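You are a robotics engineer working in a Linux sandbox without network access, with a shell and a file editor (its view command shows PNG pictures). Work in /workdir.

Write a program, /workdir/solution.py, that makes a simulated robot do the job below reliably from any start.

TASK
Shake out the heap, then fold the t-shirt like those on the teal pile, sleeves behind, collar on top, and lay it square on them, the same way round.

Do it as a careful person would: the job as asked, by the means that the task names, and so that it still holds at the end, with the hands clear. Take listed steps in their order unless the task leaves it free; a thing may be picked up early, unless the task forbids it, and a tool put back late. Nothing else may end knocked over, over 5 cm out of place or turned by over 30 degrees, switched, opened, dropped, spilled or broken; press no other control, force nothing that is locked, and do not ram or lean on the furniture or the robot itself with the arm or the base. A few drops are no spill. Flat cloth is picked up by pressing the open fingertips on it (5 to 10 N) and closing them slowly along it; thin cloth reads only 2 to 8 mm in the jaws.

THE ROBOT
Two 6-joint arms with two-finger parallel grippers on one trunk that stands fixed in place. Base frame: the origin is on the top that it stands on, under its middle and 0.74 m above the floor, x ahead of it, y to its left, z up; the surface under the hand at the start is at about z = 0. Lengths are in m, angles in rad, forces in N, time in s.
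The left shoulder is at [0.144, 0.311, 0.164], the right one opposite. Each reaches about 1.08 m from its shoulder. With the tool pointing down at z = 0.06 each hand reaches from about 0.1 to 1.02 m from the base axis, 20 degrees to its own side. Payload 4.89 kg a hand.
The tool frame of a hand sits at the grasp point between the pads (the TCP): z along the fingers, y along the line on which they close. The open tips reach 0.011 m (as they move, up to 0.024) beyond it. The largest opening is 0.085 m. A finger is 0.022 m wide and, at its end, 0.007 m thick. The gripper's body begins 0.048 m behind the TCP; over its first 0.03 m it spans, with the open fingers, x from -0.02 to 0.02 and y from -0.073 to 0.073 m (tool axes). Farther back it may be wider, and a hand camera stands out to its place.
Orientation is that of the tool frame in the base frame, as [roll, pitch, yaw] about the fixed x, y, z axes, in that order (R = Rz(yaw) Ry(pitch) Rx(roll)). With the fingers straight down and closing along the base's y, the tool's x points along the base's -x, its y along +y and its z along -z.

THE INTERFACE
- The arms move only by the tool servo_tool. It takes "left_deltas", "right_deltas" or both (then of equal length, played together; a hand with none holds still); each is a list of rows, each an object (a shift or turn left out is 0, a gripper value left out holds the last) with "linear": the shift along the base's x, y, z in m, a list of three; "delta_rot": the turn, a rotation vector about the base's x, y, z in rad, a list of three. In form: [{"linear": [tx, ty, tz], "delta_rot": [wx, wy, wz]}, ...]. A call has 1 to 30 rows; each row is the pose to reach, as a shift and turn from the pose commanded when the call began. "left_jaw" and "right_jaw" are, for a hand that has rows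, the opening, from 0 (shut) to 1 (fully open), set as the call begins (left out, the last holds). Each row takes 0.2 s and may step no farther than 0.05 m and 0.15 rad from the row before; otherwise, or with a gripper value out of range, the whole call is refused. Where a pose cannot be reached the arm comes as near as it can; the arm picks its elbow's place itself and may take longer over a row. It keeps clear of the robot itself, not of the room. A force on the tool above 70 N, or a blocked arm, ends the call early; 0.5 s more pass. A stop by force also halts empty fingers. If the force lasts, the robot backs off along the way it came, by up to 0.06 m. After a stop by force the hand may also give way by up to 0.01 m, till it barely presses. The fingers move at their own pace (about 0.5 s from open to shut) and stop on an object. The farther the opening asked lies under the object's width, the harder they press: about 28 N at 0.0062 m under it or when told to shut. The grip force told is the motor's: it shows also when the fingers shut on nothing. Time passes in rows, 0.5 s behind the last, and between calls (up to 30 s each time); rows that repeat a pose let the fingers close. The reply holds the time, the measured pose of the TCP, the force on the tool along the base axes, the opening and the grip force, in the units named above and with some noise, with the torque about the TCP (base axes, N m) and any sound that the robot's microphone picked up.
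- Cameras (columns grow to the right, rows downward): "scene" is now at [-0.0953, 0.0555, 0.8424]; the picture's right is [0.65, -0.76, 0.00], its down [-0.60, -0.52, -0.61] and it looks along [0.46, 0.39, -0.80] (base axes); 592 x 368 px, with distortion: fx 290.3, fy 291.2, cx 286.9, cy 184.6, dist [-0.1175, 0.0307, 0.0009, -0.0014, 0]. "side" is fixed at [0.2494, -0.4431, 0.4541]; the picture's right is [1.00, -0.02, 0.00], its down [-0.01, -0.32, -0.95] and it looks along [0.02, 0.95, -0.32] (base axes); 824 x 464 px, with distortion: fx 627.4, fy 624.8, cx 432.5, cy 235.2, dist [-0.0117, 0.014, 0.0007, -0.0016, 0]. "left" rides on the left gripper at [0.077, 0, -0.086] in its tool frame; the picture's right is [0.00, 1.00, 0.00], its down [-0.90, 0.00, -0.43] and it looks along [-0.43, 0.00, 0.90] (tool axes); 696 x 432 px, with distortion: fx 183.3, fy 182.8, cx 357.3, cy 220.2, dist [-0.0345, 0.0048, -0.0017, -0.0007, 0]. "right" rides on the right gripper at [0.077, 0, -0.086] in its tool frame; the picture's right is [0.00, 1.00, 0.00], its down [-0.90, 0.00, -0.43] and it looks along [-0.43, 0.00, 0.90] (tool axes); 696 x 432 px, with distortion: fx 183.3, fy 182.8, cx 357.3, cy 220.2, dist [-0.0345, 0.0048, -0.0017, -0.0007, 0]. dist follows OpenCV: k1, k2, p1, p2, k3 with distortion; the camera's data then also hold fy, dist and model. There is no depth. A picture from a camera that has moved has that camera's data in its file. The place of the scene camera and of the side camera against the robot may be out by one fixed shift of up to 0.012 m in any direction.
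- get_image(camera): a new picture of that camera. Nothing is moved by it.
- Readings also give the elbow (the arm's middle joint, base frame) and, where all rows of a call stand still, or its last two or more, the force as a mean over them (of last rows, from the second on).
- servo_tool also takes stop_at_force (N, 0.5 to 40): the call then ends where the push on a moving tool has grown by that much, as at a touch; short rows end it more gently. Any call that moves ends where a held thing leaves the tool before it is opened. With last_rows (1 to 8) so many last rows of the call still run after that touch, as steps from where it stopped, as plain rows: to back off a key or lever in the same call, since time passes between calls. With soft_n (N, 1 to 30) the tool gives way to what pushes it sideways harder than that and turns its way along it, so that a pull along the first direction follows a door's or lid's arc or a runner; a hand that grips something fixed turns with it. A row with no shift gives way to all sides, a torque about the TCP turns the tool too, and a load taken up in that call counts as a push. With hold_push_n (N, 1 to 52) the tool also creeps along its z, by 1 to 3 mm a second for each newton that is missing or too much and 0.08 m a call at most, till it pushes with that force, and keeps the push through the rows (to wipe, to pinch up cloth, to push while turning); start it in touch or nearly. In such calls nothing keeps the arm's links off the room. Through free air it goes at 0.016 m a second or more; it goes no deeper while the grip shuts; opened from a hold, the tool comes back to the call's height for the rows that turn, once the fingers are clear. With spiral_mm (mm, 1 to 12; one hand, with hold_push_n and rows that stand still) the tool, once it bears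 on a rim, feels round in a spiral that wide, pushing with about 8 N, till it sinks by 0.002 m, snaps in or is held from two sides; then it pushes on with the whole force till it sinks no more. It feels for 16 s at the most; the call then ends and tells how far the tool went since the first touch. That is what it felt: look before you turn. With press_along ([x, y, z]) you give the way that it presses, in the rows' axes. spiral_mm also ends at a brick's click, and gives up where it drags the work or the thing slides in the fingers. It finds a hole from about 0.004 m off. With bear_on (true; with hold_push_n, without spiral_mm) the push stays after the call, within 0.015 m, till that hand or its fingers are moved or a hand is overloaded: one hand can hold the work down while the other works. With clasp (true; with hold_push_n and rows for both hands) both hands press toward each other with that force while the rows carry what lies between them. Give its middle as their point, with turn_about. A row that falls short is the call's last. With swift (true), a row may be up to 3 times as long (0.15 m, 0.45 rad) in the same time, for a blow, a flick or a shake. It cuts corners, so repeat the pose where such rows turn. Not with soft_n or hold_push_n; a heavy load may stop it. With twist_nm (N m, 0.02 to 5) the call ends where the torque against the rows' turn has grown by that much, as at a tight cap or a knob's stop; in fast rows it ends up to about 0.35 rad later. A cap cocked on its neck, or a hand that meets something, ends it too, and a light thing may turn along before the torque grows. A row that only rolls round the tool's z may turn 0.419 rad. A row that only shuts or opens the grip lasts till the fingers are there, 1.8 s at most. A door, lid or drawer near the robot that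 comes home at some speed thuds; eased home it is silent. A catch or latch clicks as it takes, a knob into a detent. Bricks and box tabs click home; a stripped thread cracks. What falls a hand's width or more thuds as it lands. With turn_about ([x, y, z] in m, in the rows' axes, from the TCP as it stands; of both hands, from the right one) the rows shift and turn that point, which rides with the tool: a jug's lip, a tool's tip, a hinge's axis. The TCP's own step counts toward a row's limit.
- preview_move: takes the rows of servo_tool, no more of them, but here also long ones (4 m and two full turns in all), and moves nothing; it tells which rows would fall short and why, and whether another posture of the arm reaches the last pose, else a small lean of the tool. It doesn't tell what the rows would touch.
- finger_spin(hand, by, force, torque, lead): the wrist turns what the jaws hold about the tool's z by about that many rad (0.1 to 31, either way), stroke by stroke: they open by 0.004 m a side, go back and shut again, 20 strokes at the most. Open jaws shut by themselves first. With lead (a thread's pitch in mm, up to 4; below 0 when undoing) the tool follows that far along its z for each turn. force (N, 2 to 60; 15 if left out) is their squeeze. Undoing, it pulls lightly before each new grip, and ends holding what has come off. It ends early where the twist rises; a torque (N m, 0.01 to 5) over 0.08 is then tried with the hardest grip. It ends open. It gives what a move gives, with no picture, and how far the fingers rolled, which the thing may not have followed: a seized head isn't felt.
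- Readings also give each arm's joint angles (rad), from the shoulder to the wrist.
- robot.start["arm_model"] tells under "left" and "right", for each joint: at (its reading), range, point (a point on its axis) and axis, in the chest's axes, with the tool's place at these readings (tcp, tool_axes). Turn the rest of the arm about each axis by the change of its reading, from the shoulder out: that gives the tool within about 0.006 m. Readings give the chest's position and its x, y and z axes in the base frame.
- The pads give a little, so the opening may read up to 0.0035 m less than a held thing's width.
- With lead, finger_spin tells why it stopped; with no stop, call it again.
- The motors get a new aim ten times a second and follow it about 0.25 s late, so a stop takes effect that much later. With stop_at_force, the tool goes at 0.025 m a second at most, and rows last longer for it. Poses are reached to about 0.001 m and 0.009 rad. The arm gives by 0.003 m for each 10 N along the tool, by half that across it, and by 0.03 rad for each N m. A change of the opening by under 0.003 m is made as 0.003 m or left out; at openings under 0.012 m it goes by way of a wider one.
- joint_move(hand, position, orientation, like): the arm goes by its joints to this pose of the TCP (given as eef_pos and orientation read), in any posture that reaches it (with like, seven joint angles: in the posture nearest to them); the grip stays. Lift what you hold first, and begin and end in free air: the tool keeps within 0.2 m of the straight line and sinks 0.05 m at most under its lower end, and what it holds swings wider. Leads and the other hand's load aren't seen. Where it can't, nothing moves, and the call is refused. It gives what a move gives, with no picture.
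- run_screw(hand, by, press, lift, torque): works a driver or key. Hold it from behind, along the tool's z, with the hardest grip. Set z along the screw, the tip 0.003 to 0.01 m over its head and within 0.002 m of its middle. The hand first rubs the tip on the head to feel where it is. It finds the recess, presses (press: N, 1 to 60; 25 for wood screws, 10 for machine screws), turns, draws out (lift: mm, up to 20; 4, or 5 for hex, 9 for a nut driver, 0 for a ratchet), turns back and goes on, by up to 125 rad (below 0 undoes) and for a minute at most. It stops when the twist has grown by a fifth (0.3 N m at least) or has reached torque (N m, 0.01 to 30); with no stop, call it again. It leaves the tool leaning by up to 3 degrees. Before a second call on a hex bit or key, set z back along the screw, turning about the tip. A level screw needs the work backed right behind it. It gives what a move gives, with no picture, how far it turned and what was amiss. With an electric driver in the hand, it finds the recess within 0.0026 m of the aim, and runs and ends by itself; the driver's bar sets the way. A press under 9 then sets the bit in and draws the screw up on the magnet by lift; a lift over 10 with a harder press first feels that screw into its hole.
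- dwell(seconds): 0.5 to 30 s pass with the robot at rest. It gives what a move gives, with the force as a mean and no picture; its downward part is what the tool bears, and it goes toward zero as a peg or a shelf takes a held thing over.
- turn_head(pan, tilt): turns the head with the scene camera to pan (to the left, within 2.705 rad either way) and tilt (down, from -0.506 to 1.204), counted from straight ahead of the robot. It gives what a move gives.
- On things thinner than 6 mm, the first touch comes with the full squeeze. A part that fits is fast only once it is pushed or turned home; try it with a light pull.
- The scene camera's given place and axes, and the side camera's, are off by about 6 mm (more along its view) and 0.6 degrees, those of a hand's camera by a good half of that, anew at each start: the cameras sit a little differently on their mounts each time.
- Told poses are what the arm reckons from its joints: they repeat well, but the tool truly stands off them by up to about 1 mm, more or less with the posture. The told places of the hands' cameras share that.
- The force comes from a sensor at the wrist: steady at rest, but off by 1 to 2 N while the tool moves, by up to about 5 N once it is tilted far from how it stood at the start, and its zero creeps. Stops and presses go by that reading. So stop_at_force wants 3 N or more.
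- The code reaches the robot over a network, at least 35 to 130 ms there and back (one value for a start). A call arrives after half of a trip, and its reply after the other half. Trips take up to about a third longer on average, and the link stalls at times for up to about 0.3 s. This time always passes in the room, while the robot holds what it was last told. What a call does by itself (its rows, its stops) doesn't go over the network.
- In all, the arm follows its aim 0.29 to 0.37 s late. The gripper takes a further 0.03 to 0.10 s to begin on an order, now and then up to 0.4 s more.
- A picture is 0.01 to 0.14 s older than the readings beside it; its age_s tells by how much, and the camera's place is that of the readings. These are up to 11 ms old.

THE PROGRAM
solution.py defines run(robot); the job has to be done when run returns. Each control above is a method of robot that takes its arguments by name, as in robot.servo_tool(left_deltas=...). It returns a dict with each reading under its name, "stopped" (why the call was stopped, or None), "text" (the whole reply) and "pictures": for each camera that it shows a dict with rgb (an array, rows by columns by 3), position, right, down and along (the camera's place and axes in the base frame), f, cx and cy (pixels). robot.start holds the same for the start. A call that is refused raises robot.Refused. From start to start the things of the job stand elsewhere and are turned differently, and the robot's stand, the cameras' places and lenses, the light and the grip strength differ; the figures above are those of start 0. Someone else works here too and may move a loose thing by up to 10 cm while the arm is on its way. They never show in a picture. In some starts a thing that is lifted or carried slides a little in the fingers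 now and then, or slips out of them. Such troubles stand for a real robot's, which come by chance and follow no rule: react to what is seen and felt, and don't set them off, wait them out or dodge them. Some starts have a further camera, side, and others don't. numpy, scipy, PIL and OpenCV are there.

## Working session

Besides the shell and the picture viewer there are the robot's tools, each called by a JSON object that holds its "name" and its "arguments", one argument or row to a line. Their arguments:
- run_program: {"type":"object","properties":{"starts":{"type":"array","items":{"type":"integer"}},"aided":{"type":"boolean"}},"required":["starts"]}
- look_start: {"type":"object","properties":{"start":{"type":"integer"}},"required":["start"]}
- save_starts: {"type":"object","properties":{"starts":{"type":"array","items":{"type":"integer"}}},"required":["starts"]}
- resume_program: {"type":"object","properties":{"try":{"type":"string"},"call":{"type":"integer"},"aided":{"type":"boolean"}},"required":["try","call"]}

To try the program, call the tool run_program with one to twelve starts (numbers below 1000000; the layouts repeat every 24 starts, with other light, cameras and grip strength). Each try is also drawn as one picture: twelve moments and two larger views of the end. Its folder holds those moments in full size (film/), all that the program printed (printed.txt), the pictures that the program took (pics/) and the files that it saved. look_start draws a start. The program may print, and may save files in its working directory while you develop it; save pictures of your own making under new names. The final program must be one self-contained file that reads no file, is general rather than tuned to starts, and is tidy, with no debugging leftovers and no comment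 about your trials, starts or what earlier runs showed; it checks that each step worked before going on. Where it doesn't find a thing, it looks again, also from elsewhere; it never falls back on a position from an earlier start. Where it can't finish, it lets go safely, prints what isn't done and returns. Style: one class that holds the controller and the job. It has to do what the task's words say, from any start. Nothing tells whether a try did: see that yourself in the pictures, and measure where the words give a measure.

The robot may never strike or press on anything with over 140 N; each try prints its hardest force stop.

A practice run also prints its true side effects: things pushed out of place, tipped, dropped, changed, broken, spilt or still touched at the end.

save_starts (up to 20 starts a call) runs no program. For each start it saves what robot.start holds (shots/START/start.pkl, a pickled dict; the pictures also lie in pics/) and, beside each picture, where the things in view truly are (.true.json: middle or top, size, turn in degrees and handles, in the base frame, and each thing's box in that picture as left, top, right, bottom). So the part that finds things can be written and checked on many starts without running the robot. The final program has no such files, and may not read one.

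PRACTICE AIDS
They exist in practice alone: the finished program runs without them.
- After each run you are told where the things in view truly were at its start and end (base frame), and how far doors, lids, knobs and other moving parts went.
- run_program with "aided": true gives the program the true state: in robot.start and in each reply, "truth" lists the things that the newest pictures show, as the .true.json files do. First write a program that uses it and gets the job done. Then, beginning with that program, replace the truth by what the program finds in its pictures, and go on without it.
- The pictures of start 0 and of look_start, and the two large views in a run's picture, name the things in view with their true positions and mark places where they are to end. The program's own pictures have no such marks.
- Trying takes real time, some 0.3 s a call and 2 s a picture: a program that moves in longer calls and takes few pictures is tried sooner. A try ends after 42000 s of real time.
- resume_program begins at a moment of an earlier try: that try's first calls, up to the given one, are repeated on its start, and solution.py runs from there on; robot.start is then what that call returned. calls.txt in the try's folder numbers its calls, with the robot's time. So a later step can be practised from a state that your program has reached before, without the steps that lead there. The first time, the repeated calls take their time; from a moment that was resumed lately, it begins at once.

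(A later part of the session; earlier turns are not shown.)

```bash
cd /workdir && cat src/b_see.py
```

```text
    # ---------------------------------------------------------------- pictures

    @staticmethod
    def project(picture, points):
        """Pixel of each point, and whether it lies in the picture."""
        d = points - picture["position"]
        depth = d @ picture["along"]
        x, y = (d @ picture[k] / np.maximum(depth, 1e-3) for k in ("right", "down"))
        k1, k2, p1, p2, k3 = picture.get("dist", np.zeros(5))
        r2 = x * x + y * y
        radial = 1 + r2 * (k1 + r2 * (k2 + r2 * k3))
        u = picture["f"] * (x * radial + 2 * p1 * x * y + p2 * (r2 + 2 * x * x)) + picture["cx"]
        v = picture.get("fy", picture["f"]) * (y * radial + p1 * (r2 + 2 * y * y) + 2 * p2 * x * y) + picture["cy"]
        rows, columns = picture["rgb"].shape[:2]
        inside = (depth > 0.01) & (r2 < 6) & (u > 1) & (u < columns - 2) & (v > 1) & (v < rows - 2)
        return np.where(inside, u, -1), np.where(inside, v, -1), inside

    @staticmethod
    def remount(picture, error):
        """The picture with its camera shifted and turned a little, in the camera's own axes."""
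        axes = np.array([picture[key] for key in ("right", "down", "along")])
        right, down, along = Rotation.from_rotvec(error[3:]).as_matrix() @ axes
        return dict(picture, position=picture["position"] + error[:3] @ axes, right=right, down=down, along=along)

    def hidden(self, eye, points, spheres, radii):
        """Whether a sphere stands between the eye (..., 3) and each of the points (n, 3)."""
        rays = points - eye[..., None, :]
        rays /= np.linalg.norm(rays, axis=-1, keepdims=True)
        centres = spheres - eye[..., None, :]
        tangent = np.sqrt(np.maximum((centres ** 2).sum(-1) - radii ** 2, 1e-6))
        return (rays @ np.swapaxes(centres, -1, -2) > tangent[..., None, :]).any(-1)

    def screens(self, hand, poses, own_camera):
        """Spheres and radii of an arm as far as it can block a view."""
        spheres, radii = self.arm(hand, poses)[1], self.RADII + 0.012
        radii[2:6] += 0.008
        tcp, rot = self.frame(poses)
        fingers = [tcp + z * rot[..., 2] + y * rot[..., 1] for z in (-0.02, -0.005, 0.008) for y in (-0.048, 0.048)]
        base = [tcp * 0 + [0.06, 0.42 * SIDE[hand], z] for z in (0.02, 0.1, 0.17)]
        keep = np.r_[:23] if own_camera else np.r_[:28]
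        if own_camera:
            radii[19:23] = 0.04, 0.04, 0.028, 0.028
        return (np.concatenate([spheres[..., keep, :], np.stack(fingers + base, -2)], -2),
                np.r_[radii[keep], [0.016] * 6, [0.08] * 3])

    def picture(self, camera):
        picture = dict(self.robot.get_image(camera=camera)["pictures"][camera])
        for key in ("position", "right", "down", "along"):
            picture[key] = np.asarray(picture[key], float)
        parts = [self.screens(hand, self.pose(hand), hand == camera) for hand in HANDS]
        pole = np.linspace([0.03, 0, 0.03], [-0.09, 0, 0.45], 9)
        picture["screens"] = (np.concatenate([parts[0][0], parts[1][0], pole]),
                              np.r_[parts[0][1], parts[1][1], [0.05] * 9])
        return self.remount(picture, self.mounts.get(camera, np.zeros(6)))

    def plan_view(self, picture, centre, reach, z=0.004, cell=CELL):
        """The picture redrawn on a level grid: its points, their colours, and which are in sight."""
        steps = np.arange(-reach, reach, cell)
        grid = np.stack(np.meshgrid(centre[0] + steps, centre[1] + steps, indexing="ij"), -1)
        points = np.concatenate([grid, np.full(grid.shape[:2] + (1,), z)], -1)
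        u, v, inside = self.project(picture, points)
        colours = cv2.remap(picture["rgb"].astype("f4"), u.astype("f4"), v.astype("f4"), cv2.INTER_LINEAR)
        coarse = points[::3, ::3]
        blocked = self.hidden(picture["position"], coarse.reshape(-1, 3), *picture["screens"])
        blocked = np.kron(blocked.reshape(coarse.shape[:2]), np.ones((3, 3), bool))[:len(steps), :len(steps)]
        return grid, colours, inside & ~blocked

    @staticmethod
    def balanced(colours, seen):
        """Colours divided by that of the bare table, which is the commonest pale one."""
        sample = colours[seen]
        pale = sample[(np.ptp(sample, axis=1) < 0.3 * sample.max(1)) & (sample[:, 0] > 0.6 * sample[:, 0].mean())]
        return colours / np.maximum(np.median(pale, 0), 1) if len(pale) else colours / 128

    def teal(self, colours, seen):
        red, green, blue = np.moveaxis(cv2.GaussianBlur(self.balanced(colours, seen), (0, 0), 0.7), -1, 0)
        sure = seen & (green - red > 0.16 * (green + red) + 0.02) & (blue < 1.17 * green)
        if not sure.any():
            return sure
        fringe = seen & ndimage.binary_dilation(sure, iterations=2)
        return sure | (fringe & (green - red > 0.5 * np.median((green - red)[sure])))

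    def find_table(self, pictures):
        """The table's four sides as (outward normal, offset, whether a wall stands on it)."""
        places, slopes, tints = [], [], []
        for picture in pictures:
            grid, colours, seen = self.plan_view(picture, (0.3, 0), 1.2, 0, 0.005)
            logs = cv2.GaussianBlur(np.log(self.balanced(colours, seen) + 0.06), (0, 0), 1.0)
            near_cloth = ndimage.binary_dilation(self.teal(colours, seen), iterations=9)
            seen = ndimage.binary_erosion(seen, iterations=5) & ~near_cloth
            slope = np.stack(np.gradient(logs, axis=(0, 1)), -1)
            places.append(grid[seen])
            slopes.append((slope / (np.linalg.norm(slope, axis=(-1, -2), keepdims=True) + 0.01))[seen])
            tints.append((logs[..., 0] - logs[..., 2])[seen])
        places, slopes, tints = (np.concatenate(x) for x in (places, slopes, tints))

        def edges(heading, keep):
            """Strength of long straight edges square to a heading, by offset in 5 mm steps."""
            bins = np.round(places[keep] @ self.unit(heading) / 0.005).astype(int) + 400
            across = slopes[keep] @ self.unit(heading)
            mean = np.array([np.bincount(bins, across[:, k], 800) for k in range(3)])
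            mean /= np.bincount(bins, minlength=800) + 40
            return np.linalg.norm(mean - ndimage.median_filter(mean, (1, 15)), axis=0)

        def squareness(heading):
            return sum((edges(heading + k * np.pi / 2, np.s_[::3]) ** 2).sum() for k in (0, 1))

        def abreast(k):
            return np.all([places @ normals[k - j] < max(offsets[k - j], 0.2) for j in (1, 3)], 0)

        heading = max(np.radians(np.arange(0, 90, 1.5)), key=squareness)
        heading = max(heading + np.radians(np.arange(-1, 1.1, 0.25)), key=squareness)
        normals = [self.unit(heading + k * np.pi / 2) for k in range(4)]
        offsets = np.full(4, 0.5)
        for k in list(range(4)) * 2:
            strength = edges(heading + k * np.pi / 2, abreast(k))[410:]
            peaks = (strength > max(0.2, 0.45 * strength.max())) & (strength == ndimage.maximum_filter(strength, 5))
            offsets[k] = 0.05 + 0.005 * peaks.argmax() if peaks.any() else 1.0
        sides = []
        for k in range(4):
            beyond = abreast(k) & (abs(places @ normals[k] - offsets[k] - 0.14) < 0.11)
            open_side = beyond.sum() > 200 and np.mean(tints[beyond] > 0.2) > 0.35
            sides.append((normals[k], offsets[k], not open_side))
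        return sides

    def on_table(self, points):
        """How far points lie inside the table's edges."""
        return np.min([offset - points[..., :2] @ normal for normal, offset, _ in self.table], 0)

    def blobs(self, grid, mask, least):
        """The patches of a mask that cover at least that area, largest first."""
        labels, count = ndimage.label(mask)
        areas = np.bincount(labels.ravel())[1:] * (grid[1, 0, 0] - grid[0, 0, 0]) ** 2
        return [labels == k + 1 for k in np.argsort(-areas) if areas[k] >= least]

    @staticmethod
    def hull(mask):
        corners = cv2.convexHull(cv2.findNonZero(mask.astype("u1")))
        return cv2.fillConvexPoly(np.zeros(mask.shape, "u1"), corners, 1) > 0

    def box_round(self, points):
        """The least box round points."""
        heading = np.radians(cv2.minAreaRect((points * 1000).astype("f4"))[2])
        local = points @ self.axes(heading).T
        low, high = local.min(0), local.max(0)
        return {"centre": (low + high) / 2 @ self.axes(heading), "heading": heading, "size": high - low + CELL}

    def fit_box(self, points, heading, span=(0.12, 0.75)):
        """A box round points, lined up with their sides over a span of their length."""
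        for _ in range(3):
            along, across = (points @ self.axes(heading).T).T
            middle, stations = (along.min() + along.max()) / 2, along.min() + np.ptp(along) * np.linspace(*span, 12)
            edges = np.array([np.percentile(across[abs(along - s) < 0.006], (0, 100)) for s in stations])
            slope, offset = np.polyfit(stations - middle, edges.mean(1), 1)
            centre, heading = np.array([middle, offset]) @ self.axes(heading), heading + slope
        return {"centre": centre, "heading": heading, "size": np.array([np.ptp(along), np.ptp(edges, axis=1).mean()])}

    def find_things(self, pictures):
        """Rough places of the pile, which is square and shows its print, and of the heap."""
        votes, looks = 0, 0
        for picture in pictures:
            grid, colours, seen = self.plan_view(picture, (0.3, 0), 1.1, 0.03, 0.005)
            votes, looks = votes + self.teal(colours, seen), looks + seen
        cloth = ndimage.binary_closing((votes > 0.45 * looks) & (self.on_table(grid) > -0.02))
        found = []
        for blob in self.blobs(grid, cloth, 0.003):
            filled = ndimage.binary_fill_holes(blob)
            box = self.box_round(grid[filled])
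            likeness = filled.sum() * 0.005 ** 2 / box["size"].prod() + 2 * (1 - blob.sum() / filled.sum())
            found.append((likeness - 4 * abs(box["size"] - 0.21).max(), box["centre"]))
        found.sort(key=lambda item: -item[0])
        return [centre for _, centre in found]

    def measure_pile(self, picture, centre, top):
        """The pile as a box that heads toward its collar, which lies away from the print."""
        grid, colours, seen = self.plan_view(picture, centre, 0.26, top - 0.005)
        cloth = ndimage.binary_opening(self.teal(colours, seen), iterations=2)
        blobs = self.blobs(grid, cloth, 0.015)
        if not blobs:
            return None
        blob = min(blobs, key=lambda b: np.linalg.norm(grid[b].mean(0) - centre))
        whole = self.hull(blob)
        box = self.box_round(grid[whole])
        printed = ndimage.binary_erosion(whole, iterations=8) & seen & ~cloth
        if printed.sum() < 100 or box["size"].max() > 0.3 or (ndimage.binary_dilation(whole) & ~seen).sum() > 400:
            return None
        away = self.angle(box["centre"] - grid[printed].mean(0))
        heading = away + self.wrap(4 * (box["heading"] - away)) / 4
        return dict(self.fit_box(grid[whole], heading), top=top, picture=picture)

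    def find_print(self, picture, z):
        """The spots of the pile's print, where a picture shows them on a level, and how well, up to 1."""
        def patch(source, spot, reach, level):
            _, colours, seen = self.plan_view(source, spot, reach, level, 0.001)
            return cv2.GaussianBlur(colours[..., 0], (0, 0), 2), seen
        spots = self.pile["centre"] + PRINT_SPOTS @ self.axes(self.pile["heading"])
        found, scores = [], []
        for spot in spots:
            wide, seen = patch(picture, spot, 0.0575, z)
            fit = cv2.matchTemplate(wide, patch(self.pile["picture"], spot, 0.0275, self.pile["top"])[0], cv2.TM_CCOEFF_NORMED)
            fit = cv2.resize(fit, None, fx=5, fy=5, interpolation=cv2.INTER_CUBIC)
            shift = np.unravel_index(fit.argmax(), fit.shape) - (np.array(fit.shape) - 1) / 2
            found.append(spot + 0.0002 * shift)
            scores.append(fit.max() * (seen.mean() > 0.9))
        return spots, np.array(found), np.array(scores)

    def shows_print(self, picture, z, within):
        """Whether a picture shows most of the pile's print on a level, that near to where it was."""
        spots, found, scores = self.find_print(picture, z)
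        return np.sum((scores > 0.65) & (np.linalg.norm(found - spots, axis=1) < within)) >= 3

    def fit_mounts(self, views):
        """How the hand cameras truly sit, and the height of the pile, from views (hand, picture) of its print."""
        top, sightings = self.pile["top"], []
        for hand, picture in views:
            spots, found, scores = self.find_print(picture, top)
            pixels = np.array(self.project(picture, np.c_[found, [top] * len(found)])[:2])
            sightings.append((HANDS.index(hand), picture, pixels, scores > 0.85))
        spread = np.r_[[0.0035, 0.0035, 0.005, 0.006, 0.006, 0.006] * 2, [0.03] * (1 + spots.size)]

        def misfit(x):
            x = x * spread
            points = np.c_[spots + x[13:].reshape(-1, 2), [top + x[12]] * len(spots)]
            errors = [(self.project(self.remount(picture, x[6 * k:6 * k + 6]), points)[:2] - pixels)[:, good].ravel()
                      for k, picture, pixels, good in sightings]
            return np.concatenate([*errors, 0.4 * x / spread])
        fit = optimize.least_squares(misfit, np.zeros(len(spread)), loss="soft_l1", f_scale=0.8)
        if abs(fit.x[:12]).max() > 4 or fit.fun.std() > 1:
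            return None
        x = fit.x * spread
        return {"left": x[:6], "right": x[6:12]}, top + x[12]

    @staticmethod
    def shape(grid, mask):
        """The points of a mask, and how deep each lies within it."""
        return {"points": grid[mask], "depth": ndimage.distance_transform_edt(mask)[mask] * CELL - CELL / 2}

    def outline(self, pictures, centre, z):
        """The shirt on the table, later pictures filling in what earlier ones hide:
        its shape, how much print shows, and where it runs out of sight."""
        cloth = seen = np.False_
        for picture in pictures:
            grid, colours, clear = self.plan_view(picture, centre, 0.42, z)
            clear &= self.on_table(grid) > -0.05
            teal, eye = self.teal(colours, clear), picture["position"]
            for level in np.linspace(0, self.pile["top"], 4):
                teal &= self.to_box(eye[:2] + (grid - eye[:2]) * (eye[2] - level) / (eye[2] - z), self.pile) > 0.008
            cloth, seen = cloth | (teal & ~seen), seen | clear
        blobs = self.blobs(grid, ndimage.binary_opening(cloth), 0.01)
        if not blobs:
            return None
        bridged = cv2.morphologyEx(blobs[0].astype("u1"), cv2.MORPH_CLOSE, cv2.getStructuringElement(cv2.MORPH_ELLIPSE, (13, 13)))
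        whole = ndimage.binary_fill_holes(bridged)
        printed = whole & seen & ~cloth
        seen[[0, -1]], seen[:, [0, -1]] = False, False
        return dict(self.shape(grid, whole), print=printed.sum() * CELL ** 2, cut=grid[ndimage.binary_dilation(whole) & ~seen])

    def outermost(self, shape, heading, inset=INSET):
        """The point farthest toward a heading that lies that far within the outline."""
        inner = shape["points"][shape["depth"] >= inset - CELL / 4]
        reach = inner @ self.unit(heading)
        return inner[reach > reach.max() - 0.0015].mean(0)

    def find_cuffs(self, shape):
        """The two right-angled corners that lie farthest apart, each as its pinch and outward heading."""
        points, rim = shape["points"][shape["depth"] < 0.03], shape["points"][shape["depth"] < CELL]
        distance = np.linalg.norm(rim[:, None] - points, axis=-1)
        small, large = ((distance < r).sum(1) * CELL ** 2 / (np.pi * r * r) for r in (0.013, 0.026))
        blunt = np.maximum(large - 0.31, 0) + np.maximum(large - small + 0.02, 0)
        score = np.linalg.norm(rim[:, None] - rim, axis=-1) - 0.12 * (blunt[:, None] + blunt)
        cuffs = []
        for k in np.unravel_index(score.argmax(), score.shape):
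            heading = self.angle(rim[k] - points[distance[k] < 0.026].mean(0))
            cuffs.append((rim[k] - 0.024 * self.unit(heading), heading))
        return cuffs

    def find_hem(self, shape, expected):
        """The end of an outline that is most like the lower body: its heading, and how like, up to 1."""
        def likeness(heading):
            local = shape["points"] @ self.axes(heading).T
            band = local[local[:, 0] > np.percentile(local[:, 0], 99) - 0.14, 1]
            inside = abs(band - np.median(band)) < WIDTH / 2
            return inside.sum() / (0.143 * WIDTH / CELL ** 2 + (~inside).sum())
        headings = np.arange(-np.pi, np.pi, 0.04)
        scores = np.array([likeness(heading) for heading in headings])
        peaks = scores == ndimage.maximum_filter1d(scores, 15, mode="wrap")
        best = np.where(peaks, scores + 0.1 * np.cos(headings - expected), -1).argmax()
        return headings[best], scores[best]

    def centre_line(self, shape, heading):
        """The flat shirt's middle, heading and length, from its side edges and the points of its collar."""
        for _ in range(2):
            local = shape["points"] @ self.axes(heading).T
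            stations = np.percentile(local[:, 0], 99) - np.arange(0.05, 0.17, 0.02)
            edges = np.array([np.percentile(local[abs(local[:, 0] - s) < 0.005, 1], (0, 100)) for s in stations])
            lower = np.array([stations.mean(), np.median(edges.mean(1))]) @ self.axes(heading)
            heading += np.polyfit(stations, edges.mean(1), 1)[0]
        local = (shape["points"] - lower) @ self.axes(heading).T
        tips = [local[np.where(abs(local[:, 1] - sign * 0.05) < 0.04, 0.2 * sign * local[:, 1] - local[:, 0], -1).argmax()]
                for sign in (1, -1)]
        neck = lower + np.mean(tips, 0) @ self.axes(heading)
        length = np.percentile(local[:, 0], 99.5) - np.mean(tips, 0)[0]
        heading = self.angle(lower - neck)
        return neck + length / 2 * self.unit(heading), heading, length

    def flatness(self, shape, neck, heading):
        """The area that an outline lacks of the flat shirt's trunk or has beyond the shirt, and its shorter sleeve's reach.

        A full shoulder counts as reach: the sleeve then lies on top, while one beneath rounds the shoulder off."""
        local = (shape["points"] - neck) @ self.axes(heading).T
        cells = np.clip(np.round(local / CELL).astype(int) + 200, 0, 499)
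        found, pattern = np.zeros((2, 500, 500), "u1")
        found[cells[:, 0], cells[:, 1]] = 1
        for sign in (1, -1):
            cv2.fillPoly(pattern, [np.round(PATTERN * [1, sign] / CELL + 200).astype("i4")[:, ::-1]], 1)
        steps = (np.arange(500) - 200) * CELL
        trunk = pattern & (abs(steps) < WIDTH / 2) & (steps[:, None] < 0.4)
        lacking = ndimage.binary_erosion(trunk, iterations=8) & ~ndimage.binary_dilation(found)
        beyond = found & ~ndimage.binary_dilation(pattern, iterations=10)
        reach = np.outer([1, -1], local[:, 1]) + np.maximum(0.085 - 0.7 * local[:, 0], 0)
        return (lacking.sum() + beyond.sum()) * CELL ** 2, reach.max(1).min()

    def find_end(self, shape, box):
        """Two pinches side by side at the end of the folded shirt that a box round it heads for."""
        axes = self.axes(box["heading"])
        local = (shape["points"] - box["centre"]) @ axes.T
        sides = np.array([1, -1]) * np.clip(box["size"][1] / 2 - 0.025, 0.052, 0.065)
        along = np.mean([local[abs(local[:, 1] - side) < 0.004, 0].max() for side in sides]) - INSET
        return box["centre"] + np.c_[[along] * 2, sides] @ axes

    def find_corners(self, shape, heading, splay=np.pi / 4):
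        """The two outer corners at an end of an outline, each as its pinch and outward heading."""
        return [(self.outermost(shape, heading + a), heading + a) for a in (splay, -splay)]

    def drift(self, before, after, sign):
        """How much more than DRAG the shirt has slid toward a side between two pictures, as a line over its length."""
        middle, axes = self.shirt[0], self.axes(self.shirt[1]) * [[1], [sign]]
        depths, clear = [], True
        for picture in (before, after):
            grid, colours, seen = self.plan_view(picture, middle, 0.32)
            cloth = self.teal(colours, seen)
            depths.append(ndimage.distance_transform_edt(cloth) - ndimage.distance_transform_edt(~cloth) - cloth + 0.5)
            clear &= ndimage.binary_erosion(seen, iterations=10)
        local = (grid - middle) @ axes.T
        rim = clear & (abs(depths[0]) < 1) & (abs(local + [0, 0.05]) < [0.25, 0.13]).all(-1) & (self.to_box(grid, self.pile) > 0.04)

        def misfit(x):
            shift = np.c_[[x[2]] * rim.sum(), DRAG / CELL + x[1] + x[0] * local[rim][:, 0] / 0.2] @ axes
            return np.r_[ndimage.map_coordinates(depths[1], (np.argwhere(rim) + shift).T, order=1), [1.5, 1, 1] * x]
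        return optimize.least_squares(misfit, np.zeros(3), loss="soft_l1").x[:2] * CELL / [0.2, 1]

    def fold_edge(self, shape, middle, heading, stations):
        """How far the left edge of a shape lies from a centre line, at stations along that line."""
        local = (shape["points"] - middle) @ self.axes(heading).T
        along = np.linspace(local[:, 0].min() + 0.08, local[:, 0].max() - 0.06, 12)
        edge = [local[abs(local[:, 0] - s) < 0.005, 1].max() for s in along]
        return np.polyval(tuple(stats.siegelslopes(edge, along)), stations)
```

```bash
cd /workdir && cat src/c_move.py src/z_dev.py src/zz_var.py
```

```text
    # ---------------------------------------------------------------- moving

    def call(self, name, **arguments):
        reply = getattr(self.robot, name)(**arguments)
        if "left_eef_pos" in reply:
            self.state = reply
        return reply

    def fill(self, paths, step, turn):
        """Rows from where the hands are through their waypoints, in step with each other."""
        paths = {hand: np.vstack([self.pose(hand), path]) for hand, path in paths.items()}
        moves = np.diff(list(paths.values()), axis=1)
        counts = np.maximum(np.linalg.norm(moves[..., :3], axis=-1) / step, np.linalg.norm(moves[..., 3:], axis=-1) / turn)
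        counts = np.maximum(np.ceil(counts.max(0)), 1).astype(int)
        return {hand: np.vstack([np.linspace(a, b, n + 1)[1:] for a, b, n in zip(path, path[1:], counts)])
                for hand, path in paths.items()}

    def play(self, paths, jaws=None, step=0.046, turn=0.14, **options):
        """Moves the hands through their waypoints together and checks that they arrived."""
        rows = self.fill(paths, step, turn)
        count = max(map(len, rows.values()))
        for part in np.array_split(np.arange(count), -(-count // 30)):
            arguments = {hand + "_jaw": jaw for hand, jaw in (jaws or {}).items()}
            for hand in rows:
                (tcp, rot), (tcps, rots) = self.frame(self.pose(hand)), self.frame(rows[hand][part])
                turns = Rotation.from_matrix(rots @ rot.T).as_rotvec()
                arguments[hand + "_deltas"] = [{"linear": shift.tolist(), "delta_rot": w.tolist()}
                                               for shift, w in zip(tcps - tcp, turns)]
            stopped = self.call("servo_tool", **arguments, **options)["stopped"]
            if stopped:
                raise RuntimeError("a move was stopped: " + stopped)
            for hand in rows:
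                error = self.pose(hand) - rows[hand][part[-1]]
                if np.linalg.norm(error[:3]) > 0.015 or np.linalg.norm(error[3:]) > 0.1:
                    raise RuntimeError(f"the {hand} hand fell short of its goal")

    @staticmethod
    def duration(a, b):
        return np.maximum(np.linalg.norm((b - a)[..., :3], axis=-1) / 0.45, np.linalg.norm((b - a)[..., 3:], axis=-1) / 1.5)

    def way_round(self, goals, seed):
        """Waypoints that take both hands to their goals, bettered in turn at random, and the room that they lack."""
        random = np.random.default_rng(seed)
        share = np.arange(31) / 30
        spare = np.minimum(0.15 * np.minimum(share, 1 - share) - 0.008, 0.012)

        def rate(hand, vias):
            way = np.concatenate([vias[:, :1]] + [np.linspace(vias[:, k], vias[:, k + 1], 11, axis=1)[:, 1:] for k in range(3)], 1)
            slack, spheres = self.slack(hand, way)
            return slack + 0.003 - min(0, *slack[0, [0, -1]]), spheres

        def lack():
            room = self.apart(rated["left"][1], rated["right"][1]) - spare
            return -min(room.min() - min(0, *room[[0, -1]]), rated["left"][0].min(), rated["right"][0].min())

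        best = {hand: np.linspace(self.pose(hand), goals[hand], 4) for hand in HANDS}
        rated = {hand: [x[0] for x in rate(hand, best[hand][None])] for hand in HANDS}
        for attempt, hand in enumerate(HANDS * 12):
            if lack() <= 0:
                break
            vias = best[hand] + np.zeros((120, 1, 1))
            vias[1::3, 1:3] = best[hand][np.sort(random.integers(0, 4, (40, 2)))]
            vias[2::6, 1:3, 0] = HOME[hand][0] - 0.1
            spread = np.linspace(0, 1.4 - 0.04 * attempt, 120)[:, None, None] * [0.1, 0.15, 0.1, 0.2, 0.25, 0.25]
            vias[:, 1:3] += spread * (0.7 * random.normal(size=(120, 1, 6)) + 0.6 * random.normal(size=(120, 2, 6)))
            vias[1:, 1:3, 2] = np.maximum(vias[1:, 1:3, 2], 0.135)
            slack, spheres = rate(hand, vias)
            cost = (self.strain(slack) + self.strain(self.apart(spheres, rated[OTHER[hand]][1]) - spare)).sum(1)
            k = (cost + 3 * self.duration(vias[:, :-1], vias[:, 1:]).sum(1)).argmin()
            best[hand], rated[hand] = vias[k], (slack[k], spheres[k])
        return {hand: via[1:] for hand, via in best.items()}, lack()

    def travel(self, goals, jaws=None):
        """Takes the empty hands to their goals; if no way is clear or they are held up, by way of their home poses."""
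        for attempt, aim in enumerate((goals, goals, HOME, goals, HOME, goals)):
            way, lack = self.way_round(aim, attempt)
            if lack < 0.012 + 0.002 * attempt:
                with suppress(RuntimeError):
                    self.play(way, jaws, step=0.09, turn=0.28, swift=True)
                    if aim is goals:
                        return
        raise RuntimeError("the hands found no way to their goals")

    def tool_at(self, hand, joints):
        """The TCP's position and orientation at joint angles."""
        model = self.robot.start["arm_model"][hand]
        tcp, rot = np.array(model["tcp"]), Rotation.from_matrix(np.transpose(model["tool_axes"]))
        for k in reversed(range(len(joints))):
            turn = Rotation.from_rotvec((joints[k] - model["at"][k]) * np.array(model["axis"][k]))
            tcp, rot = model["point"][k] + turn.apply(tcp - model["point"][k]), turn * rot
        return {"position": (tcp + self.state["chest position"]).tolist(), "orientation": rot.as_euler("xyz").tolist()}

    def face_forward(self, hand):
        """Turns an arm round, standing upright, if it reaches backward over its shoulder."""
        now = self.state[hand + "_joint angles"][0]
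        if abs(self.wrap(now - self.arm(hand, self.pose(hand))[0]["q1"])) > 0.5:
            for base, shoulder, elbow in [(share * now, -0.2, 0.45) for share in (1, 0.5, 0)] + [(0, -0.3, 1.5)]:
                joints = [base, shoulder, 0.0, elbow, shoulder + elbow, np.pi / 2, 0.0]
                if self.call("joint_move", hand=hand, like=joints, **self.tool_at(hand, joints))["stopped"]:
                    raise RuntimeError(f"the {hand} arm could not be turned round")

    def ring(self, radii, count):
        """The origin and points on circles round it."""
        return np.vstack([[0, 0]] + [r * self.unit(np.arange(count) * 2 * np.pi / count) for r in radii])

    def lens(self, hand):
        """A hand's camera in the axes of its tool."""
        picture, start = self.robot.start["pictures"][hand], self.robot.start
        rot = Rotation.from_euler("xyz", start[hand + "_orientation"]).as_matrix()
        axes = {key: np.asarray(picture[key]) @ rot for key in ("right", "down", "along")}
        return dict(picture, position=(np.asarray(picture["position"]) - start[hand + "_eef_pos"]) @ rot, **axes)

    def look(self, centre, points, height, central=0.3, hands=HANDS, shun=()):
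        """Brings a hand camera over a place, with the points in plain sight and its yaw far from those to shun; gives the hand."""
        points = np.c_[points, np.zeros(len(points))]
        best = (np.inf, None, None)
        for hand in hands:
            lens, other = self.lens(hand), OTHER[hand]
            views = np.array([[*(centre + shift), z, yaw, *lean] for shift in self.ring((0.06, 0.13), 6)
                              for z in (height, height + 0.08) for yaw in np.arange(-4, 4.1, 0.5)
                              for lean in self.ring((0.35,), 6)])
            eyes = views[:, :3].copy()
            rots = self.frame(views)[1]
            views[:, :3] += rots @ ([0, 0, TIP] - lens["position"])
            slack, spheres = self.slack(hand, views)
            inside = self.project(lens, (points - self.frame(views)[0][:, None]) @ rots)[2]
            cost = (self.strain(slack) + 30 * (~inside).mean(1) + 0.25 * self.duration(self.pose(hand), views)
                    + central * (((eyes[:, :2] - centre) / 0.06) ** 2).sum(1) + 3 * (eyes[:, 2] - height)
                    + sum(1.5 * np.cos(views[:, 3] - yaw) for yaw in shun))
            keep = np.argsort(cost)[:700]
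            cost[keep] += 30 * self.hidden(eyes[keep], points, *self.screens(hand, views[keep], True)).mean(1)
            keep = keep[np.argsort(cost[keep])[:15]]
            now = self.pose(other)
            rests = np.array([now] + [[x, SIDE[other] * y, z, yaw, 0, 0] for x in (0.2, 0.35, 0.5)
                                      for y in (0.0, 0.2, 0.35, 0.5, 0.65, 0.8) for z in (0.17, 0.4)
                                      for yaw in (now[3], np.clip(now[3], -1.5, 1.5))])
            rest_slack, rest_spheres = self.slack(other, rests)
            screens, radii = self.screens(other, rests, False)
            total = (cost[keep, None] + self.strain(rest_slack) + 0.25 * self.duration(now, rests)
                     + self.strain(self.apart(spheres[keep, None], rest_spheres[None]) - 0.02)
                     + 30 * self.hidden(eyes[keep, None], points, screens[None], radii).mean(-1))
            i, j = np.unravel_index(total.argmin(), total.shape)
            if total[i, j] < best[0]:
                best = (total[i, j], hand, {hand: views[keep[i]], other: rests[j]})
        self.travel(best[2], {best[1]: 1.0})
        return best[1]

    def holding(self, hand):
        return 0.001 < self.state[hand + "_grip_width"] < 0.025

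    def pinch(self, poses, inward):
        """Presses the open fingertips on the cloth and shuts them by steps; a miss is tried farther in."""
        for _ in range(3):
            down = {hand: [pose + [0, 0, 0.02, 0, 0, 0], pose] for hand, pose in poses.items()}
            self.play(self.ease(down) if len(down) == 2 else down)
            for jaw in (0.5, 0.33, 0.17):
                self.call("servo_tool", hold_push_n=7.0, press_along=[0, 0, -1],
                          **{hand + "_deltas": [{}] for hand in poses}, **{hand + "_jaw": jaw for hand in poses})
            self.call("servo_tool", **{hand + "_deltas": [{}] for hand in poses}, **{hand + "_jaw": 0.0 for hand in poses})
            poses = {hand: pose + np.r_[0.006 * inward[hand], 0, 0, 0, 0]
                     for hand, pose in poses.items() if not self.holding(hand)}
            if not poses:
                return
            self.play({hand: [pose + [0, 0, 0.04, 0, 0, 0]] * 3 for hand, pose in poses.items()}, dict.fromkeys(poses, 0.7))
        raise RuntimeError("the fingers did not catch the cloth")

    def carry(self, first, last):
        """Plays a stretch of the planned paths with cloth in the hands."""
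        self.play(self.ease({hand: path[first:last] for hand, path in self.paths.items()}))
        if not all(map(self.holding, HANDS)):
            raise RuntimeError("the cloth slipped out of the fingers")

    def draw_taut(self, slack):
        """Moves the hands apart by steps, from that waypoint toward the next, until the cloth pulls."""
        left, right = self.paths["left"], self.paths["right"]
        line, span = self.unit(self.angle(left[slack] - right[slack])), np.linalg.norm((left - right)[slack:slack + 2, :2], axis=1)

        def tension():
            return np.subtract(self.state["right_ft_force"], self.state["left_ft_force"])[:2] @ line / 2
        zero = tension()
        for share in np.arange(0.02, span[1] + 0.045 - span[0], 0.02) / (span[1] - span[0]):
            shares = np.r_[share, share, [min(share, 1)] * 4]
            poses = {hand: path[slack] + shares * (path[slack + 1] - path[slack]) for hand, path in self.paths.items()}
            self.play({hand: [pose] for hand, pose in poses.items()})
            if tension() - zero > 1.5:
                break
        for hand, path in self.paths.items():
            path[slack + 1:, :2] += poses[hand][:2] - path[slack + 1, :2]

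    def release(self, jaw=0.3):
        """Opens the fingers and leaves by the last two waypoints."""
        paths, self.paths = self.paths, None
        rest = {hand: paths[hand][[-3, -3, -2, -1]] + self.pose(hand) - paths[hand][-3] for hand in HANDS}
        self.play(self.ease(rest), dict.fromkeys(HANDS, jaw))

    def let_go(self):
        """Takes what the hands still hold to the nearer end of their paths, opens them and lifts them."""
        paths, self.paths = self.paths, None
        with suppress(RuntimeError, self.robot.Refused):
            if paths and any(self.holding(hand) for hand in HANDS):
                here = sum(np.linalg.norm((path - self.pose(hand))[1:-2, :3], axis=1) for hand, path in paths.items()).argmin() + 1
                rest = np.s_[here:0:-1] if 2 * here < len(paths["left"]) - 1 else np.s_[here:-2]
                self.play(self.ease({hand: path[rest] + [0, 0, 0.015, 0, 0, 0] for hand, path in paths.items()}))
        with suppress(RuntimeError, self.robot.Refused):
            self.play({hand: [self.pose(hand)] * 3 + [self.pose(hand) + HOVER] for hand in HANDS}, dict.fromkeys(HANDS, 0.5))


import os, pickle, time, traceback, builtins, copy
np.set_printoptions(precision=3, suppress=True, linewidth=200)
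_log = None
def log(*a):
    global _log
    _log = _log or open('log.txt', 'a')
    builtins.print(*a, file=_log, flush=True)
class Enough(Exception): pass
class Spy:
    def __init__(s, r): s.r = r
    def __getattr__(s, k): return getattr(s.r, k)
    def get_image(s, **k):
        r = s.r.get_image(**k)
        if r.get('truth') and k['camera'] in HANDS: log('TRUTH', r['truth'])
        return r
class Dev(ShirtFolder):
    step = 'start'; count = 0; extra = True; last = None
    def call(self, name, **k):
        t = time.time(); r = super().call(name, **k); L = self.state
        n = max([len(v) for kk, v in k.items() if kk.endswith('deltas')] + [0])
        log('   ', name, n, 't', L['t'], 'real %.0f' % (time.time() - t), *[x for h in HANDS for x in (h[0].upper(), self.pose(h), L[h + '_ft_force'], L[h + '_grip_width'])], r.get('stopped') or '')
        return r
    def save(self, p, name):
        f = '%02d_%s_%s.pkl' % (self.count, self.step, name); p['pile'] = self.pile and {k: v for k, v in self.pile.items() if k != 'picture'}; pickle.dump((p, None), open(f, 'wb')); self.count += 1; return f
    def picture(self, cam):
        p = super().picture(cam); self.last = (p, self.save(p, 'look' if cam != 'scene' else 'scene')); return p
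    def snap(self, name, cams):
        for cam in cams:
            if self.extra and cam in self.robot.start['pictures']: self.save(ShirtFolder.picture(self, cam), name + cam[:2])
    def take(self, plan, shape):
        cost, paths = plan
        p, f = self.last; p['marks'] = [(k, path[i, :2]) for path in paths.values() for k, i in ((0, 1), (1, -3))]; pickle.dump((p, None), open(f, 'wb'))
        log('PLAN', self.step, 'cost %.1f' % cost, 'apart %.3f' % self.apart(*[self.arm(h, paths[h])[1] for h in HANDS]).min() if len(paths) == 2 else '')
        for h, p in paths.items(): log('PLAN  ', h, 'slack %.3f' % self.slack(h, p)[0].min(), p[1], p[-3], 'spin %.0f leans %.2f %.2f' % (np.degrees(p[-3, 3] - p[1, 3]), np.linalg.norm(p[1, 4:]), np.linalg.norm(p[-3, 4:])))
        r = super().take(plan, shape); log('PINCH', self.step, [self.state[h + '_grip_width'] for h in HANDS]); return r
    def drift(self, *a):
        r = super().drift(*a); log('DRIFT', a[2], DRAG + np.polyval(r, [-0.1, 0.2]), self.shirt); return r
    def carry(self, first, last):
        if self.step == 'stack' and last == -2:
            self.snap('hang', ('side', 'scene'))
        super().carry(first, last)
    def release(self, *a):
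        if self.step == 'stack': self.snap('down', ('side', 'scene', 'left', 'right'))
        super().release(*a)
    def fit_mounts(self, views):
        r = super().fit_mounts(views); log('MOUNTS', r and ({k: 1000 * v for k, v in r[0].items()}, r[1]), [self.find_print(p, self.pile['top'])[2] for _, p in views]); return r
    def see_top(self):
        picture, shape = r = super().see_top(); spots, found, scores = self.find_print(picture, self.pile['top'] + PACKET); d = (found - spots) @ self.axes(self.pile['heading']).T
        log('CHECK', self.state['t'], 'over %.3f' % self.to_box(shape['points'], self.pile).max(), 'along', d[:, 0], 'left', d[:, 1], 'scores', scores); self.snap('end', ('side', 'scene')); return r
    def best_place(self, *a):
        t = time.time(); r = super().best_place(*a); log('PLACE' if self.step == 'survey' else 'STAGE', r[0], '%.2f' % r[1], 'cpu %.0f' % (time.time() - t)); return r
    def expect(self, shape, heading, *a):
        log('SIZE', self.step, np.ptp(shape['points'] @ self.axes(heading).T, axis=0)); super().expect(shape, heading, *a)
    def centre_line(self, *a):
        r = super().centre_line(*a); log('FLAT', r); return r
    def flatness(self, *a):
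        r = super().flatness(*a); log('AMISS', r); return r
    def find_hem(self, shape, *a):
        r = super().find_hem(shape, *a); log('HEM', np.array(r), 'print %.4f cut %.2f area %.3f length %.3f' % (shape['print'], len(shape['cut']) * CELL, len(shape['points']) * CELL ** 2, np.ptp(shape['points'] @ self.unit(r[0])))); return r
    def fit_box(self, *a):
        r = super().fit_box(*a); log('BOX', self.step, r['centre'], '%.3f' % r['heading'], r['size']); return r
def _stage(name):
    f = getattr(ShirtFolder, name)
    def g(self, *a, **k):
        if self.state['t'] > LIMIT.get(name, 1e9): raise Enough(name)
        pickle.dump({k: getattr(self, k) for k in ('table', 'pile', 'mounts', 'place', 'shirt')}, open('state_%03d.st' % self.state['t'], 'wb'))
        old = self.step; self.step = name; log('STEP', name, self.state['t'], a if len(str(a)) < 300 else '')
        try: r = f(self, *a, **k)
        except RuntimeError as e: log('FAIL', name, self.state['t'], e); raise
        except (ValueError, IndexError, self.robot.Refused) as e: log('FAIL', name, self.state['t'], traceback.format_exc()); raise
        finally: self.step = old
        log('DONE', name, self.state['t'], [self.pile[k] for k in ('centre', 'heading', 'size', 'top')] if name in ('survey', 'stack') else ''); return r
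    setattr(Dev, name, g)
for _n in ('survey', 'spread_out', 'shake_out', 'turn_over', 'fold_side', 'halve', 'stack', 'check', 'take_off', 'let_go'): _stage(_n)
def run(robot):
    try: variant(int(os.getcwd().split('start')[-1]))
    except ValueError: LIMIT.clear()
    try: Dev(Spy(robot)).do_job()
    except Enough as e: log('ENOUGH', e); print('practice limit at', e)
    except Exception: log(traceback.format_exc()); print(traceback.format_exc())
LIMIT = {'shake_out': 130, 'turn_over': 175}
def variant(n):
    pass
```

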